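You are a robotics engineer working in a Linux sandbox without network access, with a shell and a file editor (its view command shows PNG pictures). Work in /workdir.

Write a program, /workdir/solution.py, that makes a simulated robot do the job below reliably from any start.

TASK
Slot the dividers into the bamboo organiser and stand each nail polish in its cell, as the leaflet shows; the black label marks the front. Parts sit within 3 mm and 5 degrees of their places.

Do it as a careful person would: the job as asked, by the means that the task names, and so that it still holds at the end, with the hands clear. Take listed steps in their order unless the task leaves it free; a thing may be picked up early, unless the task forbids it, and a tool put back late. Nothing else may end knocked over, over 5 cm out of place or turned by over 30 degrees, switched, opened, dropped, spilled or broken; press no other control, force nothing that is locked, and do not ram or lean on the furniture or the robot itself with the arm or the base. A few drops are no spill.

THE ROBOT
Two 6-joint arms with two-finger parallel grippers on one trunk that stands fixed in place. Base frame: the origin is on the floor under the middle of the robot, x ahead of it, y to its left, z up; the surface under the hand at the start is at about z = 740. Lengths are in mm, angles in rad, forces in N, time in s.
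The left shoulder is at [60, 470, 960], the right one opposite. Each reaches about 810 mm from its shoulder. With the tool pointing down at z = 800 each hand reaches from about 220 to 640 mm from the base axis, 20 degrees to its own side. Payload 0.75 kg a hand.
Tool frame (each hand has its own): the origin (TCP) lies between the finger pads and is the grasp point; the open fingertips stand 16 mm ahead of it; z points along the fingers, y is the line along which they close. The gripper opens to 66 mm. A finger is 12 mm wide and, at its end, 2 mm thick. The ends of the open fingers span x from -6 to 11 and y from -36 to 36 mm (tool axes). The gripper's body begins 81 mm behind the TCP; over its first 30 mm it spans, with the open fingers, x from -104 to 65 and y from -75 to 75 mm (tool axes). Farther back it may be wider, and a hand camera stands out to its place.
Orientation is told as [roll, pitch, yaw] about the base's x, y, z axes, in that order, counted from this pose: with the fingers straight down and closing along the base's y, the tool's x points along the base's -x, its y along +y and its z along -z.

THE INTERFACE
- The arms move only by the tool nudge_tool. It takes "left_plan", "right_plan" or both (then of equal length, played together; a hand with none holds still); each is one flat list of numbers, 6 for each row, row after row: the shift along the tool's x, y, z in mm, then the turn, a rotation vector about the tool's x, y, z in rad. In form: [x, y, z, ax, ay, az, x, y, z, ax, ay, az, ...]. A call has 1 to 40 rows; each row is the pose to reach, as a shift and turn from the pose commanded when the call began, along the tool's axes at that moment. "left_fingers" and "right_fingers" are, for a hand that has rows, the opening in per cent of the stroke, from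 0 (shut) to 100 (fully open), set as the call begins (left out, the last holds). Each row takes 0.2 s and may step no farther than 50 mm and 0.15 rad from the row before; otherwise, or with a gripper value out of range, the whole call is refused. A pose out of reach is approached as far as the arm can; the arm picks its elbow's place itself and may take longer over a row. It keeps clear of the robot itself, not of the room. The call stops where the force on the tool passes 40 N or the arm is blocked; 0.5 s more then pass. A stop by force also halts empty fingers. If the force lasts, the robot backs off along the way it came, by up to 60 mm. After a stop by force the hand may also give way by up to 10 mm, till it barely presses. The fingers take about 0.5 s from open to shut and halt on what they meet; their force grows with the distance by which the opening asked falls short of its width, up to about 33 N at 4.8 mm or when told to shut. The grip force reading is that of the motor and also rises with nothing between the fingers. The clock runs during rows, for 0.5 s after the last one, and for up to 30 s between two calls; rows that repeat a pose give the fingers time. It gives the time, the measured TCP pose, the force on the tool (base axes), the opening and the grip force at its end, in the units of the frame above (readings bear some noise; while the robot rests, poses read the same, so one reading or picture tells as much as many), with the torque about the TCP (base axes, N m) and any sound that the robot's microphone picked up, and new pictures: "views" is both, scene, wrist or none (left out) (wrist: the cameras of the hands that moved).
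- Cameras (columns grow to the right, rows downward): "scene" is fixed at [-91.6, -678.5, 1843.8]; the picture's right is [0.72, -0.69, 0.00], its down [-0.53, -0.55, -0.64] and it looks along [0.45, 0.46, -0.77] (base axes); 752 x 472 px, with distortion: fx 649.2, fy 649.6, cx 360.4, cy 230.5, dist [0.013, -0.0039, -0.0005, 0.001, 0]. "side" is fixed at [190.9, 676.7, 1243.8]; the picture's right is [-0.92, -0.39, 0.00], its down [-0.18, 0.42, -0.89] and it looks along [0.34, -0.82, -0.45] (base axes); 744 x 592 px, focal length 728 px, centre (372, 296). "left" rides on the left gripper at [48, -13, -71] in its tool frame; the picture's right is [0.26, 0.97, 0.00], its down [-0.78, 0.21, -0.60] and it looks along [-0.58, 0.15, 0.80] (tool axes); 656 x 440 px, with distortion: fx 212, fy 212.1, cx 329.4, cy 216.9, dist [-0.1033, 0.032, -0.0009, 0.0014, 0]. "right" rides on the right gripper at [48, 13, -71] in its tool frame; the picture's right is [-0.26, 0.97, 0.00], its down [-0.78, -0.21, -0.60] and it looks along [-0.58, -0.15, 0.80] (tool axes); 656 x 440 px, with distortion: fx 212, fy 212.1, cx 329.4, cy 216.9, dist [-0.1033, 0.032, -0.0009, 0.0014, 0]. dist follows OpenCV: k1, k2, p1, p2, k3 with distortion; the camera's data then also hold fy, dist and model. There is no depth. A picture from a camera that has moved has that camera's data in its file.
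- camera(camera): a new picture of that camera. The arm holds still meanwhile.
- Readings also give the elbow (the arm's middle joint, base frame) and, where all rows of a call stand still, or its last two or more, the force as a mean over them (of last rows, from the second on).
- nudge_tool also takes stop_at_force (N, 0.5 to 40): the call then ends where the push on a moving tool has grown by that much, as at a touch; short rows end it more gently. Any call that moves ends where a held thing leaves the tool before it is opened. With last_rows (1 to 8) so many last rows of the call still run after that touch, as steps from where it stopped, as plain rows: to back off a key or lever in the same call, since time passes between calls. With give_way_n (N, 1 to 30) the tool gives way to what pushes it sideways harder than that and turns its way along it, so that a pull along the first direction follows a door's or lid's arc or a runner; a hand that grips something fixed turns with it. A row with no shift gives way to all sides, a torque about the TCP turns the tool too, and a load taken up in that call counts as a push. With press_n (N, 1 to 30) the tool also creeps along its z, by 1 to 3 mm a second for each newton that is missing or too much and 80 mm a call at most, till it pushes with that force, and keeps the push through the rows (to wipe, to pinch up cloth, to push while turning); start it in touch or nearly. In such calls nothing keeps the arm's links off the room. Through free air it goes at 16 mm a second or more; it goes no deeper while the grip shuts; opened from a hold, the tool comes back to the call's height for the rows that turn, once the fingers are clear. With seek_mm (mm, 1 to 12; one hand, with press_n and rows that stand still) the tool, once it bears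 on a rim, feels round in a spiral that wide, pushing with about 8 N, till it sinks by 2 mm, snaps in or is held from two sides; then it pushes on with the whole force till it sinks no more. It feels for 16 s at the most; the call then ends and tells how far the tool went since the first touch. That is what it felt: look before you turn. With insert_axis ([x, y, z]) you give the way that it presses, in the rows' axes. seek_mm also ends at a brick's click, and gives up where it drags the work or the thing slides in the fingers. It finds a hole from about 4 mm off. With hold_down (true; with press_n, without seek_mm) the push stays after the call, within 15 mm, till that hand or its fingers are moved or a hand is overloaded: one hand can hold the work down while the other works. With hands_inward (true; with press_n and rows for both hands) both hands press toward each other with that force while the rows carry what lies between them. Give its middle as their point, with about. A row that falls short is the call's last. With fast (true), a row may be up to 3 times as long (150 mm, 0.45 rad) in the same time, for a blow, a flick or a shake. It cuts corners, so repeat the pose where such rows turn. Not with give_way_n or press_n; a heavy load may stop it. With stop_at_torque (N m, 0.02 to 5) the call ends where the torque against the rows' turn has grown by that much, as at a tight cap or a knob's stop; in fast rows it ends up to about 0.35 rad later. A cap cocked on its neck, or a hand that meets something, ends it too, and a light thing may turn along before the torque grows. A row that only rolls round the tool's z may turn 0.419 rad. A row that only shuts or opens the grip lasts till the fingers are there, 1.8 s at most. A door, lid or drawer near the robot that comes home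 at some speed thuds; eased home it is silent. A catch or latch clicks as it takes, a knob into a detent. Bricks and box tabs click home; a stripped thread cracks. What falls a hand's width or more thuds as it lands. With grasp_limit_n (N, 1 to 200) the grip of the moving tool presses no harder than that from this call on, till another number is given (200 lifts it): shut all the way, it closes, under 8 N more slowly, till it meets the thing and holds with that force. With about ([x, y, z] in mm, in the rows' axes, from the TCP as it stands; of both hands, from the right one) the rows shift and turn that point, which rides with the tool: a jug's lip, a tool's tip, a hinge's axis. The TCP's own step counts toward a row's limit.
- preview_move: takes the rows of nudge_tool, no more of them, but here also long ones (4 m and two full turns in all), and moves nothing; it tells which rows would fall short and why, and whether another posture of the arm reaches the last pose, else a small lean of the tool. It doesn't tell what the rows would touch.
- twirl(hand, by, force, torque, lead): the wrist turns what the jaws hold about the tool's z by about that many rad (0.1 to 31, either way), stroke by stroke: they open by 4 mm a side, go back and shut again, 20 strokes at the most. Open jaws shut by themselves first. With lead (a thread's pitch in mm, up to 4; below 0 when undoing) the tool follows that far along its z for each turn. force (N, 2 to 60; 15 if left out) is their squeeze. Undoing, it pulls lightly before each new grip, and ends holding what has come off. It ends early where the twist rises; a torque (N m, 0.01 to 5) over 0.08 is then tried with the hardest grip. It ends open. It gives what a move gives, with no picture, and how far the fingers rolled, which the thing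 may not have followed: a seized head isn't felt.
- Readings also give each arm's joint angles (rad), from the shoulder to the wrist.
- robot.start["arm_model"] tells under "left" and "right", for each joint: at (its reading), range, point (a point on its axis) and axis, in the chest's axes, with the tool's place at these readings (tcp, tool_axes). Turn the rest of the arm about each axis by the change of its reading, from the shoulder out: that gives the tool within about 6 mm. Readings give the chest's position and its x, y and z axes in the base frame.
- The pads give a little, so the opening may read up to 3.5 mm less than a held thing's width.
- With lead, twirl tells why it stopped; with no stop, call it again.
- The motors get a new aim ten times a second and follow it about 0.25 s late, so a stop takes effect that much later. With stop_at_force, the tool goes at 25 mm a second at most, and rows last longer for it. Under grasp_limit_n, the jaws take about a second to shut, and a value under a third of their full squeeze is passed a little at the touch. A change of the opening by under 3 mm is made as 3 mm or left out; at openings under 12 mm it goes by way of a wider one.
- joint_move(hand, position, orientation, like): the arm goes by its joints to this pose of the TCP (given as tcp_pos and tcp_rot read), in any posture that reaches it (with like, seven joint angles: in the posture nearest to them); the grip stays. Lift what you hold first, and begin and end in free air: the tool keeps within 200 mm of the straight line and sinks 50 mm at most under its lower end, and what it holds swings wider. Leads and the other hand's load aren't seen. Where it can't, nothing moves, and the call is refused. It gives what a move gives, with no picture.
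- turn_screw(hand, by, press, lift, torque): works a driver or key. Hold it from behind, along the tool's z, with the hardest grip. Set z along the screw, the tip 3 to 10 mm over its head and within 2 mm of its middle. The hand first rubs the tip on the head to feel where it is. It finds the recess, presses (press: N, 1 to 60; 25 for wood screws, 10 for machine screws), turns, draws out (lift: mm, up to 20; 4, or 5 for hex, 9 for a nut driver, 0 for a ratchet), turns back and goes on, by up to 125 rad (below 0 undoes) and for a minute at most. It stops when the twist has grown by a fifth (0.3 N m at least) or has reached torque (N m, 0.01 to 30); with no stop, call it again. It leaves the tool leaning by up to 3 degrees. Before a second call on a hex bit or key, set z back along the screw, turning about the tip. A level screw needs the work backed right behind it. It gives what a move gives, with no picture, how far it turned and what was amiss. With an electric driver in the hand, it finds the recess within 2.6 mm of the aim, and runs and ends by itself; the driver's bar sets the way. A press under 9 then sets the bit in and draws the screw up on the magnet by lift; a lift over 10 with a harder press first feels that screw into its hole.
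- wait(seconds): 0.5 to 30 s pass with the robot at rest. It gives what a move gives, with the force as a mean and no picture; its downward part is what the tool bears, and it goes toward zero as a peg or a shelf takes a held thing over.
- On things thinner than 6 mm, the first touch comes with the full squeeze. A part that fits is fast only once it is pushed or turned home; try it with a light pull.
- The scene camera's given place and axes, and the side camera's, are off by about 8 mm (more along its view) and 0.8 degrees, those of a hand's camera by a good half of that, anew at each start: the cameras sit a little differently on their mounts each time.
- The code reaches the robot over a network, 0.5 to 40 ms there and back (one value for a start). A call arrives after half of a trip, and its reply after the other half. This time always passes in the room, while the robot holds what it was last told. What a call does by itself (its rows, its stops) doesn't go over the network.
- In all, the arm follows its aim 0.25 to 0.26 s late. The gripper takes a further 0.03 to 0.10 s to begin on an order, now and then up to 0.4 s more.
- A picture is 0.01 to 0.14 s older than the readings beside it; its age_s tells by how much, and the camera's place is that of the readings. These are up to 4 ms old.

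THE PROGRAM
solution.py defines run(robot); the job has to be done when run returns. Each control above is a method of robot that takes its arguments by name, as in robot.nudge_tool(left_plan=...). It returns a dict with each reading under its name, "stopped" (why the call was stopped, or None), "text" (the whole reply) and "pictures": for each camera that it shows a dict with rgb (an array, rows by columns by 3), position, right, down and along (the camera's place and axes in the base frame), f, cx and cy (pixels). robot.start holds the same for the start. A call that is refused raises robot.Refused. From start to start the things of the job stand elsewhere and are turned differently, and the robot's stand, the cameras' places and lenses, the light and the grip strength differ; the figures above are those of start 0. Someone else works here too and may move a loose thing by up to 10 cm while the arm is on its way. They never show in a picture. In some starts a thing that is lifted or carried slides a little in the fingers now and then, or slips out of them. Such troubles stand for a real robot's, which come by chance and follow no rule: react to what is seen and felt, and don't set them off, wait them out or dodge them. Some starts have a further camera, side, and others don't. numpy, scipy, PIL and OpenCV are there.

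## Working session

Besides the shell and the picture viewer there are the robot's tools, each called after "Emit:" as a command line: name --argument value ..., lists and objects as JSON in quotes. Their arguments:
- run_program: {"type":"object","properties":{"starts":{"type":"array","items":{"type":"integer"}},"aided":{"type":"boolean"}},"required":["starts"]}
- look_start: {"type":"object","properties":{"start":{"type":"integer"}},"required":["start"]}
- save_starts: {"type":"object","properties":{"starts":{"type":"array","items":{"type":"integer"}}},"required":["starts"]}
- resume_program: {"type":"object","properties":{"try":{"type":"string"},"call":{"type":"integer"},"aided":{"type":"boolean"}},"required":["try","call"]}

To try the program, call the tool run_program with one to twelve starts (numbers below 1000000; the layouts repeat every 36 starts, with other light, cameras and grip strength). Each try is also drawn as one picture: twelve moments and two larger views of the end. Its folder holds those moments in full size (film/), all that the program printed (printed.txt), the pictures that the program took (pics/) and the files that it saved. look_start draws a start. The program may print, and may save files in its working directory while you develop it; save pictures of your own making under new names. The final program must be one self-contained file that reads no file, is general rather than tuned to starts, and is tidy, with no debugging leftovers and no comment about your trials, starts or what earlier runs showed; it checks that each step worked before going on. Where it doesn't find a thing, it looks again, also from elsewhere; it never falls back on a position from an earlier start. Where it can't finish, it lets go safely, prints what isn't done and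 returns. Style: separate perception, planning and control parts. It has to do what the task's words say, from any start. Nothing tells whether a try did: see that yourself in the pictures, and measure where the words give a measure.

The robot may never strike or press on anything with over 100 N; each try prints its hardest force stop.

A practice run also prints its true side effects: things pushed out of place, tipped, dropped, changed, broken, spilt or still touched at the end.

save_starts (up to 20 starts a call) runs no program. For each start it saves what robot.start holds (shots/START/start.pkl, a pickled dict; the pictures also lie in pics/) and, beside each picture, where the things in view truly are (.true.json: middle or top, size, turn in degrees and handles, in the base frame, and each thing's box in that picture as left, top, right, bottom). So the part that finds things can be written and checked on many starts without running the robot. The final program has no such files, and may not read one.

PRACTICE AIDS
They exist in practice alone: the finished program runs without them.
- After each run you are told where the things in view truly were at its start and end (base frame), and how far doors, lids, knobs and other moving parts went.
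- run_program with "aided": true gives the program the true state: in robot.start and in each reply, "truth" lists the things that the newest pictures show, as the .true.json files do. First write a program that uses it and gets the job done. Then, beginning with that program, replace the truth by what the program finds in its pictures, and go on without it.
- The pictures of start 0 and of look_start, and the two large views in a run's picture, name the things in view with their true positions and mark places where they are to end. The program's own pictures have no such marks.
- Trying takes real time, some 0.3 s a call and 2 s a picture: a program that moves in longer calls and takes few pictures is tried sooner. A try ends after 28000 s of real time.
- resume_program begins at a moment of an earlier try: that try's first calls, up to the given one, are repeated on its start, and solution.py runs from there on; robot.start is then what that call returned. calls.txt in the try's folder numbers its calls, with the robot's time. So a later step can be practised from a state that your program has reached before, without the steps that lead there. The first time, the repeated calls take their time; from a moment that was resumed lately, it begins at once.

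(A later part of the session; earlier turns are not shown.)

```bash
cd /workdir && cat src/50_scene* src/70_control*
```

```text
# --------------------------------------------------------------------------------------------------
# Perception, part 3: what stands where. Things are frames in the estimate that have a shape.
# --------------------------------------------------------------------------------------------------

SIDES = ("left", "right")
JOINT_OFFSETS = np.diag(np.array([0.025, 0.015, 0.015, 0.045, 0.025, 0.05]) ** 2)
WOBBLE = spread(0.7, 0.15)


def level_spread(shift, degrees):
    return spread((shift, shift, 0.2), (0.05, 0.05, degrees))


def pivot_spread(fingers, shift, degrees):
    """The covariance of a held thing that slides between the pads and pivots about them."""
    effect = adjoint(fingers @ pose(PAD_MIDDLE))
    return effect @ spread((shift, 0.1, shift), (0.3, degrees, 0.3)) @ effect.T


def told_tool(reply, side):
    rotation = Rotation.from_euler("xyz", reply[f"{side}_tcp_rot"]).as_matrix()
    return pose(reply[f"{side}_tcp_pos"], rotation @ DOWNWARD)


def told_camera(picture):
    axes = np.array([picture["right"], picture["down"], picture["along"]]).T
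    return pose(picture["position"], Rotation.from_matrix(axes).as_matrix())


class Scene(Estimate):
    def __init__(self, start):
        super().__init__()
        self.chains, self.casts, self.angles, self.opening, self.shapes, self.lost = {}, {}, {}, {}, {}, set()
        self.put("table", None, pose((0, 0, TABLE)), spread((0, 0, 2), 0.05))
        chest = pose(start["chest position"], np.array(start["chest axes"]).T)
        for side in SIDES:
            self.chains[side] = Chain(start["arm_model"][side], chest)
            self.put_arm(f"{side} arm", self.chains[side], JOINT_OFFSETS)
            self.put(f"{side} tool", f"{side} arm", np.eye(4), WOBBLE)
            self.put(f"{side} fingers", f"{side} tool", np.eye(4), spread(0.2, 0.15))
            mount = inverse(told_tool(start, side)) @ told_camera(start["pictures"][side])
            self.put(f"{side} camera", f"{side} tool", mount, spread((3.5, 3.5, 6.5), 0.4))
            view = View(start["pictures"][side], f"{side} camera")
            view.mask_fingers(inverse(mount), start[f"{side}_gripper_width"])
            self.casts[side] = view.colour_cast()
        self.read(start)

    def read(self, reply):
        """Takes over the joints' and the grippers' readings."""
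        for side in SIDES:
            angles = self.chains[side].refine(np.array(reply[f"{side}_joint angles"])[Chain.JOINTS], reply[f"{side}_tcp_pos"])
            travel = np.abs(angles - self.angles.get(side, angles)).max()
            if travel > 0.002:
                self.fade(f"{side} tool", 0.85 * np.exp(-travel / 0.3), WOBBLE)
            self.angles[side], self.opening[side] = angles, reply[f"{side}_gripper_width"]
            self.frames[f"{side} arm"].read(angles)

    def view(self, picture, side):
        """A hand camera's picture made ready for fitting; empty fingers in it tell how the camera sits on the hand."""
        view = View(picture, f"{side} camera", self.casts[side])
        if not self.held(side) and self.opening[side] > 15:
            fit = Fit(view, finger_shape(self.opening[side]), *self.predict(f"{side} fingers", view.camera), [])
            if fit.share > 0.75:
                self.learn(f"{side} fingers", view.camera, fit)
        view.mask_fingers(self.pose(f"{side} tool", view.camera), self.opening[side])
        view.place = self.pose(view.camera)
        return view

    # What is where

    def knows(self, name):
        return name in self.frames and bool(self.members(name))

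    def parent(self, name):
        return self.frames[name].parent

    def held(self, side):
        return next((name for name in self.shapes if self.parent(name) == f"{side} fingers"), None)

    def is_upright(self, name):
        return self.pose(name)[2, 2] > 0.94

    def others(self, *names):
        """The things whose poses are known, but for these."""
        return [other for other in self.shapes if other not in names and other not in self.lost]

    def members(self, name):
        """The things whose edges are fitted together under this name."""
        carried = [other for other in SLOTS if other in self.shapes and self.parent(other) == name and self.is_upright(other)]
        return carried + [name] * (name in self.shapes)

    def shape(self, name):
        members = self.members(name)
        if members != [name]:
            return joined([(self.shapes[member], self.pose(member, name)) for member in members])
        return FALLEN_DIVIDERS[DIVIDER_KINDS[name]] if name in SLOTS and not self.is_upright(name) else self.shapes[name]

    def obstacles(self, but):
        """Points on all things that stand about, but for one."""
        return np.vstack([apply(self.pose(name), self.shapes[name].surface()) for name in self.others(but)]
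                         + [apply(self.pose("rack"), RACK_POSTS)])

    def outline(self, name):
        """The rectangle that a thing covers on the table."""
        if name == "rack":
            return rectangle(self.pose(name), RACK_HALF)
        points = apply(self.pose(name), self.shapes[name].surface())[:, :2]
        return cv2.boxPoints(cv2.minAreaRect(points.astype(np.float32))).astype(float)

    def support(self, name, where):
        """What carries a thing at this pose along, if it moves."""
        for holder, half in (("organiser", ORGANISER_HALF), ("rack", RACK_HALF)) if name in PARTS else ():
            if holder in self.frames and (np.abs(apply(inverse(self.pose(holder)) @ where, middle_of(name))[:2]) < half).all():
                return holder
        return "table"

    def place(self, name, parent, where, covariance):
        """Puts a thing at a pose in the base frame, to move with the parent from now on."""
        self.put(name, parent, inverse(self.pose(parent)) @ where, covariance)

    def lose(self, name):
        """Gives up a part's pose, but for where it was last."""
        self.place(name, "table", self.pose(name), spread(10, 3))
        self.lost.add(name)

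    def pinch(self, side, name, covariance):
        """Hands a part over to shut fingers, which have turned it square to their pads and centred it."""
        local = self.pose(name, f"{side} fingers")
        if name in CELLS:
            pivot, across = Z * CAP_MIDDLE, unit(Y - local[:3, 2] * local[1, 2])
        elif self.opening[side] > DIVIDER_HEIGHT / 2:
            pivot, across = middle_of(name), local[:3, 2] * np.sign(local[1, 2])
        else:
            local = nearest_half_turn(local, pose(rotation=DOWNWARD))
            pivot, across = -Z * DIVIDER_HEIGHT, local[:3, 1] * np.sign(local[1, 1])
        local = turn_about(apply(local, pivot), unit(np.cross(across, Y)), np.arccos(min(across[1], 1))) @ local
        self.put(name, f"{side} fingers", shifted(local, -Y * apply(local, pivot)[1]), covariance)

    # What the pictures show

    def fit(self, view, name):
        others = [(self.shapes[other], self.pose(other, view.camera)) for other in self.others(*self.members(name))]
        others += [(hand_shape(self.opening[side]), self.pose(f"{side} tool", view.camera))
                   for side in SIDES if view.camera != f"{side} camera"]
        guess, covariance = self.predict(name, view.camera)
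        return Fit(view, self.shape(name), guess, 1.5 * covariance, others)

    def take_in(self, view, name, fit):
        self.learn(name, view.camera, fit)
        view.place = self.pose(view.camera)

    def track(self, view, name):
        """Refines a thing's pose: True if it is seen there, False if it is not, None if it is out of view."""
        fit = self.fit(view, name)
        if fit.in_view < 15:
            return None
        if name in SLOTS and not self.is_upright(name):
            fit = self._better_way_up(view, name, fit)
        if fit.share < 0.55:
            return False
        self.take_in(view, name, fit)
        return True

    def _better_way_up(self, view, name, fit):
        """Turns a fallen divider over if its notches fit clearly better on its other edge; gives the fit that stands."""
        before = dict(self.frames), self.covariance.copy()
        self.put(name, self.parent(name), self.frames[name].local @ turn_about(middle_of(name), X, np.pi), spread(2, 1.5))
        turned = self.fit(view, name)
        if turned.share > max(fit.share + 0.06, 0.7) and turned.count > 60:
            return turned
        self.frames, self.covariance = before
        return fit

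    def locate(self, views, name):
        """Like track, for several pictures; but the organiser and the rack are also searched for in them."""
        seen = [self.track(view, name) for view in views]
        if True in seen or False not in seen:
            return True in seen or None
        return name not in PARTS and any(self.find(view, name) for view in views)

    def find(self, view, name, suspected=None):
        """Searches a picture for a thing and puts it at the guess that fits best; if none does, all stays as it was."""
        new, before = not self.knows(name), (dict(self.frames), dict(self.shapes), self.covariance.copy())
        if new:
            self._introduce(name)
        best = None
        for where, covariance in self._guesses(view, name, new) + self._variants(name, suspected):
            self.place(name, self.support(name, where), where, covariance)
            fit = self.fit(view, name)
            if fit.share > 0.6 and fit.count >= (15 if name in CELLS else 30 if name in SLOTS else 80):
                best = max(best or (0,), (fit.count * fit.share, where, covariance, fit), key=lambda option: option[0])
        if best is None:
            self.frames, self.shapes, self.covariance = before
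            return False
        _, where, covariance, fit = best
        slack = 0 if name in SLOTS else spread((60, 60, 0), (0, 0, 0 if name in CELLS else 20))
        self.place(name, self.support(name, where), where, covariance + slack * (where[2, 2] > 0.999))
        self.take_in(view, name, fit)
        self.lost.discard(name)
        return True

    def _introduce(self, name):
        self.put(name, "table", np.eye(4), np.zeros((6, 6)))
        if name == "rack":
            for divider, kind in DIVIDER_KINDS.items():
                self.put(divider, "rack", RACK_PLACES[divider], spread((0.7, 0.4, 0.2), (0.5, 0.1, 0.2)))
                self.shapes[divider] = DIVIDERS[kind]
        else:
            self.shapes[name] = BottleShape(name) if name in CELLS else ORGANISER

    def _guesses(self, view, name, new):
        """Poses, with covariances, at which a thing may stand upright: a divider does so in its lane or its slot."""
        if name in SLOTS:
            return [(self.pose("rack") @ RACK_PLACES[name], spread((12, 0.7, 1), (1, 1, 0.5))),
                    (self.pose("organiser") @ SLOTS[name], spread((2, 1.5, 10), (1, 4, 0.7)))]
        if name in CELLS:
            taken = [self.pose(other) for other in self.others(name) if other in CELLS]
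            return [(where, spread((10, 10, 2), (0.3, 0.3, 0))) for where in propose_bottles(view, name)
                    if all(distance(where, other, 0) > 28 for other in taken)]
        last = self.pose(name)
        return [(nearest_half_turn(where, last), level_spread(14, 5)) for where in propose_wood(view, self.shape(name))
                if new or name == "organiser" or distance(where, last, 0) < 140]

    @staticmethod
    def _variants(name, where):
        """Poses, with covariances, that a rough pose of a part may stand for."""
        if where is None:
            return []
        if name in SLOTS:
            return [(where @ turn_about(middle_of(name), X, angle), spread((7, 3, 3), (9, 1.5, 1.5))) for angle in (0, np.pi)]
        upright = pose(apply(where, middle_of(name)) - middle_of(name)), spread((5, 5, 3), (0.3, 0.3, 0))
        return [upright] * int(where[2, 2] > 0.9) + [(where, spread(4, (7, 7, 0)))]

    def suspect(self, views, name, near):
        """Where, by pictures from several sides, a lost part seems to stand or lie; or None."""
        known = np.vstack([apply(self.pose(other), self.shapes[other].filling(3.0)) for other in self.others(name)])
        return propose_dropped(views, self.shapes[name], name if name in CELLS else "bamboo", known, near)

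    def label_side(self, view):
        """1 if by this picture the label is on the organiser's front wall, -1 if on its back wall; 0 if it cannot tell."""
        place = self.pose("organiser", view.camera)
        eye = inverse(place)[:3, 3]
        side = -int(np.sign(eye[0]))
        wall = -side * ORGANISER_HALF[0] * X
        pixels = view.project(apply(place, [[wall + (0, way * y, z) for way in (-1, 1) for y in stretch for z in (24, 30, 36)]
                                            for stretch in ((4, 11, 18), (48, 56, 64))]))
        if -side * unit(eye - wall)[0] < 0.2 or not view.is_free(pixels).all():
            return 0
        middle, beside = np.median(view.sample(pixels) @ (1, 0, -1), axis=1)
        return 0 if beside < 10 else side if middle < 0.5 * beside else -side
# --------------------------------------------------------------------------------------------------
# Control, part 1: moving the soft arms. A joint rests short of its aim by a lag that depends on the
# way it last moved; the lags are learnt on the go and put into the rows.
# --------------------------------------------------------------------------------------------------

class Trouble(Exception):
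    """A step that did not work."""


class Arm:
    SAG = np.array([0, 8, 3, 0, 0, 0]) / 1000
    FRICTION = np.array([2, 16, 6, 2, 3, 2.5]) / 1000
    LEAST_STEP = 0.0012

    def __init__(self, side, scene):
        self.side, self.scene, self.chain = side, scene, scene.chains[side]
        self.lag = {1: self.SAG - self.FRICTION, -1: self.SAG + self.FRICTION}
        self.way = np.zeros(6)
        self.in_step = False
        self.aim = self.angles - self.SAG

    @property
    def angles(self):
        return self.scene.angles[self.side]

    @property
    def tool(self):
        return self.scene.pose(f"{self.side} tool")

    @property
    def flipped(self):
        """Whether the wrist has rolled over into its other, cramped posture."""
        return abs(self.angles[3]) > 1.9

    def solve(self, goal, near=None):
        """The joint readings at which the tool truly is at the goal, or None."""
        offsets = self.scene.frames[f"{self.side} arm"].offsets
        end = goal @ inverse(self.scene.frames[f"{self.side} tool"].local)
        angles = self.chain.solve(end, (self.angles if near is None else near) + offsets)
        return None if angles is None else angles - offsets

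    def course(self, goals):
        """Joint readings for a series of tool poses; those out of reach on the way are bridged."""
        known, course = [-1], [self.angles]
        for index, goal in enumerate(goals):
            angles = self.solve(goal, course[-1])
            if angles is not None:
                known.append(index)
                course.append(angles)
        if known[-1] != len(goals) - 1:
            raise Trouble(f"the {self.side} hand cannot reach {np.round(goals[-1][:3, 3])}")
        return np.array([np.interp(range(len(goals)), known, joint) for joint in np.transpose(course)]).T

    @property
    def slack_aim(self):
        return self.angles - (self.lag[1] + self.lag[-1]) / 2

    def eased(self, goal, point):
        """The goal, leant slightly about a point so that the stiff joints need not move the wrist in or out."""
        now, then = (apply(place, self.chain.wrist) - self.chain.shoulder for place in (self.tool, goal))
        lean = (np.hypot(*now[:2]) - np.hypot(*then[:2])) / (then + self.chain.shoulder - point)[2]
        leant = turn_about(point, unit(np.cross(Z, then)), np.clip(lean, -0.018, 0.018)) @ goal
        return leant if self.chain.overreach(leant) < 2 else goal

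    def swung(self, goal, anchor, point, shift):
        """The goal, turned by the wrist alone about an anchor so that a point moves sideways, to the anchor's left."""
        axis = unit(apply(goal, self.chain.wrist) - anchor)
        return turn_about(anchor, axis, shift / np.linalg.norm(np.cross(axis, point - anchor))) @ goal

    def aims(self, course):
        """The aims that make the joints follow a course. A joint with no way to go only stops pressing."""
        held, self.way, aims = self.angles.copy(), np.zeros(6), []
        self.began = held.copy()
        resting = np.clip(held - self.aim, self.lag[1], self.lag[-1])
        for angles in course:
            moves = np.abs(angles - held) > self.LEAST_STEP
            self.way = np.where(moves, np.sign(angles - held), self.way)
            held = np.where(moves | ((angles - held) * self.way > 0), angles, held)
            aims.append(held - np.where(self.way > 0, self.lag[1], np.where(self.way < 0, self.lag[-1], resting)))
        return aims

    def rows(self, aims):
        """The rows of one call, which count from the pose aimed at so far."""
        start = inverse(self.chain.forward(self.aim)[0])
        self.aim = aims[-1]
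        return [float(value) for aim in aims for value in pose_twist(start @ self.chain.forward(aim)[0])]

    def step_size(self, first, second):
        """How many rows a change of aim needs at the least."""
        step = gap(self.chain.forward(first)[0], self.chain.forward(second)[0])
        return max(np.linalg.norm(step[:3]) / 45, np.linalg.norm(step[3:]) / 0.13, np.abs(second - first).max() / 0.2)

    def learn_lags(self):
        lags = self.angles - self.aim
        stuck = (self.angles - self.began) * self.way < 0.002
        for joint in np.flatnonzero(self.way):
            way = int(self.way[joint])
            surprise = lags[joint] - self.lag[way][joint]
            if not stuck[joint]:
                self.lag[way][joint] += 0.7 * surprise
                self.lag[-way][joint] += 0.2 * surprise
            elif surprise * way < 0:
                self.lag[way][joint] += surprise
        middle = (self.lag[1] + self.lag[-1]) / 2
        friction = np.clip(middle - self.lag[1], 0.0005, 2.5 * self.FRICTION)
        self.lag = {1: middle - friction, -1: middle + friction}


class Body:
    """Both arms, their grippers and the cameras. A move that is stopped, or loses its load, raises Trouble."""

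    def __init__(self, robot, scene):
        self.robot, self.scene = robot, scene
        self.arms = {side: Arm(side, scene) for side in SIDES}
        self.shut = dict.fromkeys(SIDES, False)

    def tool(self, side):
        return self.arms[side].tool

    def _call(self, control, sides, **arguments):
        before = dict(self.scene.opening)
        reply = control(**arguments)
        self.scene.read(reply)
        stopped = reply["stopped"] or ("a pose was out of reach" if "out of reach" in reply["text"] else None)
        for side in sides if stopped else ():
            self.arms[side].aim, self.arms[side].in_step = self.arms[side].slack_aim, False
        for side in SIDES:
            name = self.scene.held(side)
            if name and self.scene.opening[side] < before[side] / 3:
                self.scene.lose(name)
                raise Trouble(f"{title(name)} slipped out of the fingers")
        if stopped:
            raise Trouble(stopped)

    def get_in_step(self, side):
        """Goes by the joints to where the hand is, which tells exactly what the arm aims at, and rights its wrist."""
        arm = self.arms[side]
        arm.aim, arm.in_step = arm.slack_aim, True
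        place = arm.chain.forward(arm.aim)[0]
        if arm.flipped:
            arm.aim = np.r_[arm.aim[:3], wrap(arm.aim[3] + np.pi), -arm.aim[4], wrap(arm.aim[5] + np.pi)]
        try:
            self._call(self.robot.joint_move, [side], hand=side, position=place[:3, 3].tolist(),
                       orientation=Rotation.from_matrix(place[:3, :3] @ DOWNWARD).as_euler("xyz").tolist(),
                       like=np.insert(arm.aim, 2, 0).tolist())
        except self.robot.Refused:
            arm.aim, arm.in_step = arm.slack_aim, False

    def play(self, aims, openings=None):
        """Plays aims for one or both arms, in as many rows and calls as they need."""
        rows, options = {side: [] for side in aims}, {}
        last = {side: self.arms[side].aim for side in aims}
        for row in zip(*aims.values()):
            count = int(max(self.arms[side].step_size(last[side], aim) for side, aim in zip(aims, row))) + 1
            for side, aim in zip(aims, row):
                rows[side] += [last[side] + (aim - last[side]) * (i + 1) / count for i in range(count)]
                last[side] = aim
        for side, opening in (openings or {}).items():
            options[f"{side}_fingers"], self.shut[side] = float(min(100 * opening / FULL_OPENING, 100)), opening == 0
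        for first in range(0, len(next(iter(rows.values()))), 40):
            before = {side: self.arms[side].aim for side in aims}
            plans = {f"{side}_plan": self.arms[side].rows(rows[side][first:first + 40]) for side in aims}
            try:
                self._call(self.robot.nudge_tool, aims, **plans, **options)
            except self.robot.Refused as refusal:
                for side in aims:
                    self.arms[side].aim = before[side]
                raise Trouble(f"a move was refused: {refusal}") from refusal

    def follow(self, goals, free=True, openings=None, rest=1):
        """Takes the tools through series of poses, one a row. Lags are learnt where nothing is touched."""
        courses = {side: self.arms[side].course(poses) for side, poses in goals.items()}
        aims = {side: self.arms[side].aims(course) for side, course in courses.items()}
        self.play({side: rows + rows[-1:] * rest for side, rows in aims.items()}, openings)
        for side in goals if free else ():
            self.arms[side].learn_lags()

    def move(self, goals, step=30.0, **options):
        """Moves the tools in straight lines, through a list of poses or to one, at up to step mm a row."""
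        poses = {}
        for side, goal in goals.items():
            corners = [self.tool(side)] + (goal if isinstance(goal, list) else [goal])
            poses[side] = [place for start, end in zip(corners, corners[1:]) for place in self.arms[side].chain.line(start, end, step)]
        longest = max(map(len, poses.values()))
        self.follow({side: rows + rows[-1:] * (longest - len(rows)) for side, rows in poses.items()}, **options)

    def descend(self, goals, heights, tip=(0, 0, 0), step=10.0):
        """Brings a point of the tool down to these heights over its goal in turn, each step mending the last."""
        for height in heights:
            stops = {side: backed(goal, height) for side, goal in goals.items()}
            self.move({side: self.arms[side].eased(stop, apply(stop, tip)) for side, stop in stops.items()}, step=step)

    def fingers(self, openings):
        """Opens or shuts grippers with the arms at rest."""
        aims = {side: self.arms[side].aims([self.arms[side].angles] * 4) for side in openings}
        self.play(aims, openings)

    def look(self, cameras):
        pictures = [self.robot.camera(camera=camera)["pictures"][camera] for camera in cameras]
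        return [self.scene.view(picture, camera) for picture, camera in zip(pictures, cameras)]
```

```bash
cd /workdir && cat src/80_worker*
```

```text
# --------------------------------------------------------------------------------------------------
# Control, part 2: looking for things, reaching for them, taking them and setting them down.
# The left hand handles the dividers and the right hand the bottles; the free hand's camera watches.
# --------------------------------------------------------------------------------------------------

SAFE_HEIGHT = TABLE + 130
HELD_DIVIDER, HELD_BOTTLE = spread((1.5, 0.3, 1.2), (0.7, 0.7, 0.3)), spread((2, 2, 1.5), (1.5, 1.5, 0))


def hand_for(name):
    return "right" if name in CELLS else "left"


def other_hand(side):
    return "right" if side == "left" else "left"


class Worker:
    def __init__(self, robot):
        self.scene = Scene(robot.start)
        self.body = Body(robot, self.scene)
        self.tray, self.failed_grips = None, []

    # Looking

    def observe(self, cameras, names):
        """Takes a picture with each camera and refines the named things; gives those that were seen."""
        views = self.body.look(cameras)
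        return {name for view in views for name in names if self.scene.track(view, name)}

    def go_to_lookout(self, lookout):
        free = [side for side in SIDES if not self.scene.held(side)]
        self.travel({side: lookout_pose(side, *lookout) for side in free}, dict.fromkeys(free, FULL_OPENING))

    def search(self, names):
        """Looks from one lookout after another until each of the named things has been seen twice at one place."""
        scene, sightings = self.scene, dict.fromkeys(names, 0)
        for lookout in LOOKOUTS * 2:
            self.go_to_lookout(lookout)
            for side, view in zip(SIDES, self.body.look(SIDES)):
                for name in names:
                    if sightings[name] and scene.track(view, name):
                        sightings[name] += 1
                    elif sightings[name] < 2 and (name == "organiser" or side == hand_for(name)) and scene.find(view, name):
                        sightings[name] = 1
            if min(sightings.values()) >= 2:
                return
        raise Trouble("not found: " + ", ".join(title(name) for name in names if sightings[name] < 2))

    def tour(self, side, stations):
        """Yields a picture from each pose of one hand, while the other keeps out of the way."""
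        for tool in stations:
            self.travel({side: tool, other_hand(side): lookout_pose(other_hand(side), *LOOKOUTS[-1])}, {side: FULL_OPENING})
            view, = self.body.look([side])
            self.scene.locate([view], "organiser")
            self.scene.track(view, "rack")
            yield view

    def seek(self, name):
        """Looks for a lost part, round where it was last and then from afar, until three pictures agree on its pose."""
        scene, side, suspected, sightings = self.scene, hand_for(name), None, 0
        for holder in ("organiser", "rack"):
            scene.loosen(holder, level_spread(4, 1))
        point = last = np.r_[apply(scene.pose(name), middle_of(name))[:2], TABLE + 25]
        for afar in (False, False, True, False):
            stations = [] if afar else viewpoints(scene.chains[side], point)
            views = []
            for view in self.tour(side, stations if len(stations) > 1 else [lookout_pose(side, *lookout) for lookout in LOOKOUTS]):
                seen = sightings > 0 and scene.track(view, name)
                if seen is False:
                    scene.lose(name)
                    sightings, seen = 0, scene.find(view, name, suspected)
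                sightings += bool(seen)
                if sightings == 3:
                    return
                views.append(view)
            suspected = scene.suspect(views, name, last)
            point = point if suspected is None else apply(suspected, middle_of(name))
        scene.lose(name)
        raise Trouble(f"{title(name)} is not to be found")

    def expect(self, cameras, name):
        """Makes sure where a thing is, and first what carries it. Its neighbours are brought up to date on the way."""
        scene, views = self.scene, self.body.look(cameras)
        holder = scene.parent(name) if name in PARTS else name
        if holder != "table" and scene.locate(views, holder) is False:
            self.search([holder])
        elif name in PARTS and scene.locate(views, name) is False:
            raise Trouble(f"{title(name)} is not where it was")
        elif name in CELLS:
            for other in scene.others(name):
                if other in CELLS and distance(scene.pose(other), scene.pose(name), 0) < 120:
                    scene.locate(views, other)

    def see_held(self, side, views, shift, degrees):
        """Sees how a part lies in the fingers, in which it may have slid and pivoted by about so much."""
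        scene, name = self.scene, self.scene.held(side)
        for size in ((shift, degrees), (10, 10), (10, 25)):
            scene.loosen(name, pivot_spread(scene.pose(f"{side} fingers", name), *size))
            if scene.locate(views, name):
                return
        raise Trouble(f"{title(name)} is not seen in the fingers")

    def watch(self, side, shift, degrees):
        """Looks from both hands at the organiser and at what this hand holds."""
        scene, before = self.scene, self.scene.pose("organiser")
        scene.loosen("organiser", level_spread(1.0, 0.3))
        views = self.body.look([other_hand(side), side])
        if not scene.locate(views, "organiser"):
            self.search(["organiser"])
        elif distance(before, scene.pose("organiser")) < 20:
            return self.see_held(side, views, shift, degrees)
        raise Trouble("the organiser has been moved")

    def watcher(self, side, point, line=None):
        """The goal of the free hand for watching this one at work at a point."""
        other = other_hand(side)
        tool = watching_pose(self.scene.chains[other], point, line)
        return {other: lookout_pose(other, *LOOKOUTS[-1]) if tool is None else tool}

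    def outlines(self, but=None):
        """What is covered of the table, the organiser aside."""
        loose = [name for name in self.scene.others(but) if name in PARTS and self.scene.parent(name) == "table"]
        return [self.tray] + [self.scene.outline(name) for name in ["rack"] + loose]

    # Moving

    def raised(self, side, place, rise):
        """The pose lifted, and leant away from the shoulder by as little as keeps it within reach."""
        chain, goal = self.scene.chains[side], shifted(place, Z * rise)
        axis = turn(Z, heading(chain, goal[:3, 3])) @ -Y
        leant = (pose(goal[:3, 3], turn(axis, angle) @ goal[:3, :3]) for angle in np.radians(np.arange(0, 40)))
        return next((place for place in leant if chain.overreach(place) < 0), goal)

    def lift(self, sides, rise, **options):
        self.body.move({side: self.raised(side, self.body.tool(side), rise) for side in sides}, **options)

    def safe_height(self, side, goal, clear):
        """The tool's height at which what it holds stays this far over the table as it turns on its way to a goal."""
        scene, name = self.scene, self.scene.held(side)
        if not name:
            return SAFE_HEIGHT
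        points = apply(scene.pose(name, f"{side} tool"), scene.shapes[name].surface())
        return TABLE + clear - min((points @ tool[2, :3]).min() for tool in scene.chains[side].line(self.body.tool(side), goal, 60))

    def travel(self, goals, openings=None, clear=FLOOR + BOTTLE_LIFT):
        """Takes hands to poses by way of a safe height."""
        routes = {}
        for side, goal in goals.items():
            start, height = self.body.tool(side), self.safe_height(side, goal, clear)
            far = np.linalg.norm(gap(start, goal)[[0, 1, 3, 4, 5]] * (1, 1, 100, 100, 100)) > 15
            routes[side] = [self.raised(side, place, height - place[2, 3]) for place in (start, goal)
                            if far and place[2, 3] < height - 3] + [goal]
        self.body.move(routes, openings=openings)

    def reach_for(self, name, plan, watcher):
        """Brings open fingers down round a thing, following it if it is moved. The plan gives each hand's grip."""
        scene, body = self.scene, self.body
        for _ in range(4):
            before, grips = scene.pose(name), plan()
            self.travel({**watcher, **{side: self.raised(side, backed(grip.tool, 65), 0) for side, grip in grips.items()}},
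                        {**dict.fromkeys(watcher, FULL_OPENING), **{side: grip.opening for side, grip in grips.items()}})
            for heights in ((28,), (10, 0)):
                self.expect(list(grips), name)
                goals = {side: scene.pose(name) @ inverse(before) @ grip.tool for side, grip in grips.items()}
                if distance(before, scene.pose(name)) > 15 or any(distance(body.tool(side), goals[side]) > 150 for side in goals):
                    break
                body.descend(goals, heights)
            else:
                return grips
        raise Trouble(f"{title(name)} does not stay where it is seen")

    def close_on(self, name, grips):
        """Shuts the fingers and makes sure that they hold something as wide as was planned."""
        self.body.fingers(dict.fromkeys(grips, 0))
        if not all(max(grip.width - 6, 1.5) < self.scene.opening[side] < grip.width + 3 for side, grip in grips.items()):
            raise Trouble(f"{title(name)} is not in the fingers")

    def take(self, name):
        """Takes hold of a part. If that fails, the part has to be looked for anew."""
        scene, side = self.scene, hand_for(name)

        def plan():
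            grip = plan_grip(scene, scene.chains[side], name, self.failed_grips)
            if grip is None:
                raise Trouble(f"{title(name)} is out of reach")
            return {side: grip}

        goal = scene.pose("organiser") @ PARTS[name]
        points = [np.r_[place[:2, 3], TABLE + RIM + 15] for place in (goal, scene.pose(name))]
        nearest = min(points, key=lambda point: abs(point[1] - scene.chains[other_hand(side)].shoulder[1]))
        try:
            self.close_on(name, self.reach_for(name, plan, self.watcher(side, nearest, goal[:3, 0] if name in SLOTS else None)))
        except Trouble:
            scene.lose(name)
            self.failed_grips += [self.body.tool(side)] * self.body.shut[side]
            raise
        scene.pinch(side, name, HELD_BOTTLE if name in CELLS else HELD_DIVIDER)

    def set_down(self, side):
        """Sets the held part down where it can be taken better."""
        scene, body, name = self.scene, self.body, self.scene.held(side)
        for _ in range(3):
            rest = plan_rest(scene, side, self.outlines(name) + [scene.outline("organiser")])
            if rest is None:
                raise Trouble(f"there is no place to set {title(name)} down")
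            tool, point = rest @ scene.pose(f"{side} tool", name), apply(rest, middle_of(name))
            self.travel({side: self.raised(side, tool, 45), **self.watcher(side, point + Z * 40, None if name in CELLS else rest[:3, 0])})
            views = body.look([other_hand(side), side])
            for holder in ("organiser", "rack"):
                scene.locate(views, holder)
            self.see_held(side, views, 6, 5)
            if distance(tool, rest @ scene.pose(f"{side} tool", name)) < 25:
                break
        tool = rest @ scene.pose(f"{side} tool", name)
        body.move({side: shifted(tool, Z * 12)}, step=10)
        body.move({side: shifted(tool, Z * -3)}, step=4, free=False)
        scene.place(name, scene.support(name, rest), rest, spread(4, (1.5, 1.5, 0 if name in CELLS else 1.5)))
        self.let_go(side, scene.opening[side] + 16)

    def let_go(self, side, opening, rise=75):
        self.body.fingers({side: opening})
        self.body.move({side: self.raised(side, backed(self.body.tool(side), rise), 0)}, step=15)

    def recover(self):
        """Lets go of whatever is not carried, and lifts both hands clear."""
        body, scene = self.body, self.scene
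        shut = [side for side in SIDES if body.shut[side] and not scene.held(side)]
        if shut:
            body.fingers({side: scene.opening[side] + 14 for side in shut})
        for side in SIDES:
            height = TABLE + 280 if body.arms[side].flipped else SAFE_HEIGHT
            if body.tool(side)[2, 3] < height - 15:
                self.lift([side], height - body.tool(side)[2, 3], step=15, free=False)
        for side in SIDES:
            if body.arms[side].flipped or not body.arms[side].in_step:
                body.get_in_step(side)
```

```bash
cd /workdir && cat src/90_job* && cat dev/hooks.py
```

```text
# --------------------------------------------------------------------------------------------------
# Control, part 3: the job, step by step. A step starts from what the scene holds, checks its result
# and raises Trouble if that is amiss; the hands are then made safe and the step is tried again.
# --------------------------------------------------------------------------------------------------

TRIES, TRIES_PER_HOLD = 12, 4
INSET, SLOPE = 3.0, 16.0
TOLERANCE = 2.8


class Job(Worker):
    def __init__(self, robot):
        super().__init__(robot)
        self.home, self.undone, self.pushed, self.tries_with_hold = None, list(PARTS), set(), 0

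    # The organiser

    def survey(self):
        """Finds all things, and by its label the organiser's front."""
        scene = self.scene
        self.search(["organiser", "rack", *CELLS])
        feet = np.array([scene.pose(colour)[:2, 3] for colour in CELLS])
        self.tray = rectangle(pose((*(feet.max(0) + feet.min(0)) / 2, 0)), np.ptp(feet, axis=0) / 2 + 41)
        for lookout in LOOKOUTS[2:]:
            self.go_to_lookout(lookout)
            votes = sum(scene.label_side(view) for view in self.body.look(SIDES) if scene.locate([view], "organiser"))
            if votes < 0:
                scene.place("organiser", "table", scene.pose("organiser") @ HALF_TURN, level_spread(5, 2))
            if votes:
                return
        raise Trouble("the organiser's label is not seen")

    def slide_map(self):
        return SlideMap(self.scene.chains, self.scene.pose("organiser"), self.outlines())

    def slide(self, goal):
        """Takes the organiser by its side walls and slides it over the table."""
        body, scene = self.body, self.scene

        def route():
            path = self.slide_map().path(goal)
            holds, count = plan_wall_grips(scene.chains, path)
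            if count < 2:
                raise Trouble("there is no free way for the organiser")
            return path[:count], {side: Grip(scene.pose("organiser") @ hold, WALL_OPENING, WALL + RIB) for side, hold in holds.items()}

        for _ in range(4):
            if distance(scene.pose("organiser"), goal) < 10:
                return
            grips = self.reach_for("organiser", lambda: route()[1], {})
            path = route()[0]
            self.close_on("organiser", grips)
            holds = {side: scene.pose(f"{side} tool", "organiser") for side in SIDES}
            places = [blend(a, b, part) for a, b in zip([scene.pose("organiser"), *path[1:]], path[1:]) for part in (0.5, 1)]
            try:
                body.follow({side: [place @ holds[side] for place in places] for side in SIDES}, free=False, rest=2)
            finally:
                moved = blend(*[body.tool(side) @ inverse(holds[side]) for side in SIDES], 0.5)
                scene.place("organiser", "table", flat_pose(*moved[:2, 3], path[0][2, 3], yaw_of(moved)), level_spread(5, 2))
            body.fingers(dict.fromkeys(SIDES, WALL_OPENING))
            self.lift(SIDES, 70)
            self.expect(SIDES, "organiser")
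        raise Trouble("the organiser does not slide to where it is wanted")

    def prepare(self, stages):
        """Slides the organiser to where the first of these stages can be done, unless it stands well."""
        if stage_efforts(self.scene.chains, self.scene.pose("organiser"), stages[0]).max() > MOST_EFFORT:
            goal = self.slide_map().workplace(stages)
            if goal is None:
                raise Trouble("there is no place for the organiser within reach")
            self.slide(goal)

    def hold(self, name, stages):
        """Has a part in hand. A hold with which too many tries have failed is given up."""
        if self.scene.held(hand_for(name)) != name:
            self.prepare(stages)
            self.take(name)
            self.tries_with_hold = 0
        self.tries_with_hold += 1
        if self.tries_with_hold > TRIES_PER_HOLD:
            self.take_anew(name)

    def take_anew(self, name):
        self.set_down(hand_for(name))
        raise Trouble(f"{title(name)} cannot be brought to its place as it is held")

    # Dividers. Their slot is given in the organiser's frame, with its x pointing away from the shoulder.

    def misfit(self, name, slot):
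        """A divider's two bottom corners in its slot's frame: how far along it, sideways and over the rim they are."""
        ends = np.outer((-1, 1), X * DIVIDER_HALF[DIVIDER_KINDS[name]])
        place = nearest_half_turn(self.scene.pose(name, "organiser"), slot)
        return (apply(inverse(slot) @ place, ends - Z * DIVIDER_HEIGHT) - ends).T

    def is_in_grooves(self, name):
        along, aside, above = self.misfit(name, SLOTS[name])
        return self.scene.is_upright(name) and np.abs(along).max() < 10 and np.abs(aside).max() < 4 and above.max() < -5

    def entry(self, name, slot, inset, near, far):
        """The tool's pose that holds the divider at its slot: so far from the near wall, its ends this high."""
        return self.scene.pose("organiser") @ slot @ entry_pose(DIVIDER_KINDS[name], inset, near, far) @ self.scene.pose("left tool", name)

    def hover(self, name, slot):
        """Brings the held divider over its slot, near end low, and sees how it lies in the fingers."""
        scene, place = self.scene, self.scene.pose("organiser") @ slot
        for _ in range(4):
            tools = np.array([self.entry(name, slot, *spot) for spot in ((INSET, 0, SLOPE), (0, -DIVIDER_HEIGHT, -DIVIDER_HEIGHT))])
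            if not serves(DIVIDER_KINDS[name], scene.pose("left tool", name)) or strain(scene.chains["left"], tools, 0).max() > 0:
                self.take_anew(name)
            above = self.entry(name, slot, INSET, 24, 24 + SLOPE)
            self.travel({"left": self.raised("left", above, 10), **self.watcher("left", place[:3, 3] + Z * 15, place[:3, 0])},
                        clear=RIM + 35)
            self.body.move({"left": self.raised("left", above, 0)}, step=8)
            self.watch("left", 6, 4)
            if (np.abs(self.misfit(name, slot) - [(INSET, INSET), (0, 0), (24, 24 + SLOPE)]).max() < 8
                    and serves(DIVIDER_KINDS[name], scene.pose("left tool", name))):
                return
        raise Trouble(f"{title(name)} does not come over its slot")

    def feel_in(self, name, start, end, way, swing, swings, offset=0.0):
        """Moves the held divider while swinging one of its ends from side to side, so that this finds its groove."""
        arm, corner = self.body.arms["left"], X * way * DIVIDER_HALF[DIVIDER_KINDS[name]] - Z * DIVIDER_HEIGHT
        held, goals = self.scene.pose(name, "left tool"), []
        for part in np.linspace(0, 1, 6 * swings + 1)[1:]:
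            tool = blend(start, end, part)
            point, anchor = apply(tool @ held, [corner, corner * (-1, 1, 1)])
            goals.append(arm.swung(tool, anchor, point, way * offset + swing * np.sin(swings * np.pi * part)))
        self.body.follow({"left": goals}, free=False)

    def enter_near_groove(self, name, slot):
        """Sets the near end into its groove and draws it against the wall."""
        for height in (12, 4):
            tool = self.entry(name, slot, INSET, height, height + SLOPE)
            corner = apply(tool @ self.scene.pose(name, "left tool"), (-DIVIDER_HALF[DIVIDER_KINDS[name]], 0, -DIVIDER_HEIGHT))
            tool = self.body.arms["left"].eased(tool, corner)
            self.body.move({"left": tool}, step=6)
        inside, along = shifted(tool, -12 * Z), (self.scene.pose("organiser") @ slot)[:3, 0]
        self.feel_in(name, tool, inside, -1, 3.0, 3)
        self.feel_in(name, inside, shifted(inside, -4 * Z - (INSET + 2.5) * along), -1, 1.5, 2)
        self.watch("left", 0.7, 3)
        if self.misfit(name, slot)[2, 0] > -3:
            raise Trouble(f"{title(name)} does not find its first groove")

    def enter_far_groove(self, name, slot):
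        """Lowers the far end, the near one staying against the wall, and goes on lower while it is not seen to be in."""
        near, far = np.minimum(self.misfit(name, slot)[2], (-7, 4))
        start = self.entry(name, slot, -1.5, near, far)
        self.body.move({"left": start}, step=5, free=False)
        for depth in (10, 14, 18):
            end = self.entry(name, slot, -4, min(near, 3 - depth), min(far - 6, -depth))
            self.feel_in(name, start, end, 1, 3.0, 5, -self.misfit(name, slot)[1, 1])
            self.watch("left", 0.7, 3)
            start, (near, far) = self.body.tool("left"), self.misfit(name, slot)[2]
            if max(near, far) < -2.5:
                return
            if not -22 < near < -3:
                break
        raise Trouble(f"{title(name)} does not find its second groove")

    def push_home(self, name, slot):
        """Levels the divider in its grooves and pushes it down, the harder the more it sticks; then lets go."""
        body, scene = self.body, self.scene
        depth, floor = min(self.misfit(name, slot)[2].min(), -12), -DIVIDER_HEIGHT
        body.move({"left": [self.entry(name, slot, -1, z, z) for z in (depth, floor - 4)]}, step=6, free=False)
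        for beyond in (12, 22):
            if self.misfit(name, slot)[2].mean() > floor + 1:
                body.move({"left": self.raised("left", self.entry(name, slot, -1, floor, floor), -beyond)}, step=6, free=False)
        between_walls = shifted(scene.pose(name, "organiser"), -self.misfit(name, slot)[0].mean() * slot[:3, 0])
        scene.put(name, "organiser", between_walls, spread((0.6, 0.4, 3), (0.3, 1.5, 0.2)))
        scene.loosen("organiser", level_spread(1.5, 0.5))
        self.let_go("left", DIVIDER_OPENING)

    def fit_divider(self, name):
        """Puts a divider in. One that sticks in its grooves is pushed once more, and after that drawn out again."""
        scene = self.scene
        if name in scene.lost:
            self.seek(name)
        started = not scene.held("left") and self.is_in_grooves(name)
        if started and self.check(name):
            return
        self.hold(name, ["long", "short", "bottles"][DIVIDER_KINDS[name] == "short":])
        slot = inverse(scene.pose("organiser")) @ facing_away(scene.chains["left"], scene.pose("organiser") @ SLOTS[name])
        if started and name not in self.pushed:
            self.pushed.add(name)
        else:
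            self.pushed.discard(name)
            if self.body.tool("left")[2, 3] < TABLE + RIM + 40:
                self.lift(["left"], DIVIDER_LIFT, step=15)
            self.hover(name, slot)
            self.enter_near_groove(name, slot)
            self.enter_far_groove(name, slot)
        self.push_home(name, slot)
        if not self.check(name):
            raise Trouble(f"{title(name)} does not go all the way down")

    # Bottles

    def put_bottle(self, colour):
        """Lowers the held bottle into the middle of its cell and lets go."""
        body, scene = self.body, self.scene
        turned = plan_turn(scene, scene.chains["right"], colour)
        if turned is None:
            self.take_anew(colour)

        def tool_at(height):
            return scene.pose("organiser") @ CELLS[colour] @ pose(Z * height) @ turned @ scene.pose("right tool", colour)

        watcher = self.watcher("right", apply(scene.pose("organiser") @ CELLS[colour], Z * (RIM + 9)))
        self.travel({"right": tool_at(RIM + 22), **watcher})
        body.move({"right": tool_at(RIM + 12)}, step=10)
        self.watch("right", 5, 3)
        if distance(body.tool("right"), tool_at(RIM + 12), 60) > 12:
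            raise Trouble(f"{title(colour)} is not over its cell")
        for heights in ((RIM - 3, 22, 11, 2.5), (16, 9, 2.5), (16, 9, 2.5)):
            body.descend({"right": tool_at(0)}, heights, scene.pose(colour, "right tool")[:3, 3])
            foot = scene.pose(colour, "organiser")[:2, 3]
            if np.linalg.norm(foot - CELLS[colour][:2, 3]) < 1.1:
                break
        scene.put(colour, "organiser", flat_pose(*foot, FLOOR, yaw_of(turned)), spread((2, 2, 0.3), (0.5, 0.5, 0)))
        self.let_go("right", BOTTLE_RELEASE)

    def stand_bottle(self, colour):
        if colour in self.scene.lost:
            self.seek(colour)
        if not self.scene.held("right") and self.error(colour) < 10 and self.check(colour):
            return
        self.hold(colour, ["bottles"])
        self.put_bottle(colour)
        if not self.check(colour):
            raise Trouble(f"{title(colour)} is not in the middle of its cell")

    # Checks

    def error(self, name):
        """How far a part is from its place. For a divider in its grooves that is how high it still stands."""
        if name in CELLS:
            return distance(self.scene.pose(name, "organiser"), CELLS[name], 0) if self.scene.is_upright(name) else np.inf
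        return self.misfit(name, SLOTS[name])[2].max() + DIVIDER_HEIGHT if self.is_in_grooves(name) else np.inf

    def check(self, name):
        """Whether both hands' cameras see a part well within the tolerance of its place."""
        if name not in self.observe([other_hand(hand_for(name)), hand_for(name)], ["organiser", name]):
            self.scene.lose(name)
            raise Trouble(f"{title(name)} is not seen at its place")
        good = self.error(name) < (2.0 if name in CELLS else 2.5)
        if good and name in SLOTS:
            self.scene.put(name, "organiser", SLOTS[name], spread((0.3, 0.2, 0.1), 0.1))
        return good

    def inspect(self, names):
        """Looks at the organiser from three sides; gives those of the parts that are not seen at their places."""
        scene, side, seen = self.scene, hand_for(names[0]), set()
        for name in names:
            scene.loosen(name, spread((2, 2, 0), 0) if name in CELLS else spread((0, 0, 1.5), (0, 0.5, 0)))
        for view in self.tour(side, viewpoints(scene.chains[side], apply(scene.pose("organiser"), Z * RIM))):
            seen |= {name for name in names if scene.track(view, name)}
        amiss = [name for name in names if name not in seen or self.error(name) > TOLERANCE]
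        for name in names:
            if name in SLOTS and name not in amiss:
                scene.put(name, "organiser", SLOTS[name], spread((0.3, 0.2, 0.1), 0.1))
        return amiss

    # The whole job

    def attempt(self, step, *arguments, tries=TRIES):
        for count in range(1, tries + 1):
            try:
                self.recover()
                return step(*arguments)
            except Trouble:
                if count == tries:
                    raise

    def slide_home(self):
        try:
            self.attempt(self.slide, self.home, tries=4)
        except Trouble as trouble:
            print("The organiser is not back where it stood:", trouble)

    def put_all(self, step, names, last=False):
        """Puts parts in, after the last ones slides the organiser home, and mends what an inspection then shows."""
        amiss = names
        for _ in range(3):
            for name in amiss:
                self.attempt(step, name)
                self.undone.remove(name)
            if last:
                self.slide_home()
            amiss = self.attempt(self.inspect, names)
            self.undone += amiss
            if not amiss:
                return
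        raise Trouble("not all parts stay in their places")

    def do(self):
        self.attempt(self.survey, tries=3)
        self.home = self.scene.pose("organiser")
        self.put_all(self.fit_divider, list(SLOTS))
        self.put_all(self.stand_bottle, list(CELLS), last=True)

    def withdraw(self):
        """Sets down what is still held, puts an unfinished organiser back if its way is known, and takes both hands away."""
        for side in SIDES:
            if self.scene.held(side):
                self.set_down(side)
        if self.undone and self.home is not None and not self.scene.lost:
            self.slide_home()
        self.go_to_lookout(LOOKOUTS[-1])


def run(robot):
    job = Job(robot)
    try:
        job.do()
    except Trouble as trouble:
        print(f"Stopped: {trouble}. Not in place:", ", ".join(map(title, job.undone)) or "nothing that is known")
    try:
        job.attempt(job.withdraw, tries=3)
    except Trouble as trouble:
        print("The hands could not be taken clear:", trouble)
# ---- development hooks (not part of the final program)
import pickle as _pk, os as _os, copy as _copy, time as _time, traceback as _tb
np.set_printoptions(precision=2,suppress=True,linewidth=200)
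import json as _json, builtins as _b
_OPT=_json.load(open('/workdir/dev/opts.json'))
_out=open('dbg.txt','w')
def print(*a,**k): _b.print(*a,file=_out,flush=True,**k)
_S=dict(n=0,log=[],looks=[],fits=[],truth=None,moves=[])
class _Robot:
    def __init__(s,r): s.r=r; s.start=r.start; s.Refused=r.Refused; _S['reply']=r.start
    def __getattr__(s,k):
        f=getattr(s.r,k)
        def g(**kw):
            o=f(**kw); _S['n']+=1
            _S['log'].append((k,kw,{a:b for a,b in o.items() if a!='pictures'}))
            if 'time' in o: _S['reply']=o
            if o.get('truth'): _S['truth']=o['truth']
            if 'out of reach' in o['text'] or 'thud' in o['text'] or 'sound' in o['text'] or 'heard' in o['text']: print('[%d] !!'%_S['n'],k,o['stopped'],[l for l in o['text'].split('\n') if not l.startswith(('left_','right_','chest','time'))and 'joints allow' not in l])
            return o
        return g
def _versus(names):
    sc=_S.get('scene'); T=_S['truth']; org=[t for t in T or [] if 'organiser' in t['name']]
    if not org or not sc.knows('organiser'): return ''
    O=flat_pose(*org[0]['centre'][:2],740,np.radians(org[0]['yaw']+90)); out=''
    for n in dict.fromkeys(names):
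        if n in('organiser','rack') or not sc.knows(n) or n in sc.lost or (sc.parent(n) in('table','rack') and sc.is_upright(n)): continue
        e=apply(sc.pose(n,'organiser'),Z*(39 if n in CELLS else -20)); w=apply(O,e)
        t=min([t for t in T if ('bottle' in t['name'])==(n in CELLS)],key=lambda t:np.linalg.norm(t['centre']-w))
        out+='| %s true-est %s tilt %s'%(n[:3]+n[-1],(t['centre']-w).round(1),t['tilt'])
    return out
def _flush():
    if _S['fits']:
        v=_S['fits'][0][0]; im=cv2.resize(v.rgb[:,:,::-1].astype(np.uint8),None,fx=1.5,fy=1.5,interpolation=cv2.INTER_CUBIC); txt=''
        for _,name,f in _S['fits']:
            txt+=' %s %.2f/%d s%.1f'%(name[:3]+name[-1],f.share,f.in_view,getattr(f,'surprise',-1))
            for p,g in zip(getattr(f,'pixels',[]),getattr(f,'good',[])): cv2.circle(im,tuple(int(round(16*c)) for c in (p+.5)*1.5-.5),14,(255,0,0) if g else (0,0,255),-1,cv2.LINE_AA,4)
        cv2.putText(im,'%d'%v.n+txt[:110],(5,im.shape[0]-8),0,0.55,(0,255,255),1,cv2.LINE_AA); cv2.imwrite('d%03d.jpg'%v.n,im,[1,88])
        print('   [%d] %s:%s'%(v.n,v.camera[:5],txt[:150]),_versus([n for _,n,f in _S['fits']]))
    _S['fits']=[]
_fit=Scene.fit
def _fit2(self,view,name):
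    f=_fit(self,view,name)
    if _S['fits'] and _S['fits'][0][0] is not view: _flush()
    _S['fits'].append((view,name,f)); return f
Scene.fit=_fit2
_look=Body.look
def _look2(self,cameras):
    _flush(); vs=_look(self,cameras); _S['scene']=self.scene
    sc=_copy.copy(self.scene); sc.frames={k:_copy.copy(f) for k,f in sc.frames.items()}; sc.covariance=sc.covariance.copy()
    for k in ('angles','opening','shapes'): setattr(sc,k,dict(getattr(sc,k)))
    for i,v in enumerate(vs):
        v.n=_S['n']-len(vs)+1+i
        _S['looks'].append((v.n,cameras[i],{k:(dict(vars(f),chain=None),type(f).__name__) for k,f in sc.frames.items()},sc.covariance.astype(np.float32),sc.angles,sc.opening,list(sc.shapes),set(sc.lost)))
    return vs
Body.look=_look2
_follow=Body.follow
def _follow2(self,goals,free=True,**kw):
    _flush(); n0=_S['n']; want={s:self.arms[s].solve(g[-1]) if len(g)<6 else self.arms[s].course(g)[-1] for s,g in goals.items()}; q0={s:self.arms[s].angles for s in goals}
    r=_follow(self,goals,free,**kw)
    for s,g in goals.items():
        a=self.arms[s]; _S['moves'].append((_S['n'],s,free,q0[s],want[s],a.angles,a.aim,a.way,gap(g[-1],a.tool)))
    return r
Body.follow=_follow2
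_mis=Job.misfit
def _mis2(self,name,slot):
    import sys as _s
    _flush(); m=_mis(self,name,slot); print('      %-11s along %.1f side %s up %s F %s'%(_s._getframe(1).f_code.co_name,m[0,0],m[1].round(1),m[2].round(1),_S['reply']['left_ft_force'])); return m
Job.misfit=_mis2
_err=Job.error
def _err2(self,c):
    import sys as _s
    _flush(); m=_err(self,c)
    if m<20: print('      error %s %.1f'%(c,m),(self.scene.pose(c,'organiser')[:3,3]-PARTS[c][:3,3]).round(1))
    return m
Job.error=_err2
def _desc(p): return '%s z-axis %s x-axis %s'%(p[:3,3].round(),p[:3,2].round(2),p[:3,0].round(2))
_pg=plan_grip
def plan_grip(scene,chain,name,failed):
    g=_pg(scene,chain,name,failed); _flush()
    print('      grip',name,_desc(scene.pose(name)),None if g is None else 'open %.0f width %.0f crowd %.0f held %s tilt %.0f'%(g.opening,g.width,crowding(g,scene.obstacles(name)),(inverse(scene.pose(name))@g.tool)[:3,3].round(),np.degrees(tilt_of(inverse(scene.pose(name))@g.tool)))); return g
_pr=plan_rest
def plan_rest(scene,side,outlines):
    r=_pr(scene,side,outlines); _flush(); print('      rest',None if r is None else _desc(r)); return r
_su=Scene.suspect
def _su2(self,views,name,near):
    r=_su(self,views,name,near); _flush(); print('      suspect',None if r is None else _desc(r)); return r
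Scene.suspect=_su2
def _dropper(method):
    f=getattr(Job,method)
    def g(self,name,*a):
        d=_OPT.get('drop',{}).get(name)
        if d:
            frame,x,y,z,yaw,tilt,roll=d.pop(0); side=hand_for(name)
            base=np.eye(4) if frame=='base' else self.scene.pose(frame)
            T=base@pose((x,y,z),turn(Z,np.radians(yaw))@turn(X,np.radians(roll)))@tool_pose((0,0,0),0,np.radians(tilt))
            self.travel({side:shifted(T,Z*30),other_hand(side):lookout_pose(other_hand(side),*LOOKOUTS[-1])},clear=120); self.body.move({side:T})
            print('[%d] INJECTED DROP'%_S['n']); self.body.fingers({side:66}); self.lift([side],70); self.body.fingers({side:0})
        return f(self,name,*a)
    setattr(Job,method,g)
_dropper('hover'); _dropper('put_bottle')
_pa=Job.put_all
def _pa2(self,step,names,last=False):
    names=[n for n in names if n in _OPT.get('only',PARTS)]
    if names: return _pa(self,step,names,last and 'only' not in _OPT)
Job.put_all=_pa2
def _ti(self,*a): Exception.__init__(self,*a); _flush(); print('[%d] TROUBLE'%_S['n'],*a)
Trouble.__init__=_ti
def _wrap(name):
    f=getattr(Job,name)
    def g(self,*a,**k):
        _flush(); print('[%d] t=%.0f %s'%(_S['n'],_S['reply']['time'],name),*[x for x in a if isinstance(x,str) or isinstance(x,list) and len(x)<4])
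        _S[name]=_S.get(name,0)+1
        if _S[name]>_OPT.get(name,99): raise SystemError('dev stop')
        try: return f(self,*a,**k)
        finally: _flush()
    setattr(Job,name,g)
for _n in ('survey','slide','set_down','push_home','take','hover','put_bottle','search','seek','inspect','withdraw'):
    if hasattr(Job,_n): _wrap(_n)
_run=run
def run(robot):
    global _OPT
    if isinstance(_OPT,list):
        _k=int(open('/workdir/dev/counter').read()); open('/workdir/dev/counter','w').write(str(_k+1)); _OPT=_OPT[_k%len(_OPT)]
    print('OPT',_OPT); t=_time.time(); c=_time.process_time()
    try: _run(_Robot(robot))
    except Exception: print(_tb.format_exc())
    _flush(); print('calls',_S['n'],'looks',len(_S['looks']),'real %.0f cpu %.0f'%(_time.time()-t,_time.process_time()-c))
    _b.print(''.join(l[:110].rstrip()+'\n' for l in open('dbg.txt').readlines() if 'TROUBLE' in l or 'Error' in l or 'INJECT' in l or l.startswith(('calls','Stopped','The ')))[-1200:])
    _pk.dump(dict(start={k:v for k,v in robot.start.items() if k!='pictures'},log=_S['log'],looks=_S['looks'],moves=_S['moves']),open('log.pkl','wb'))
```

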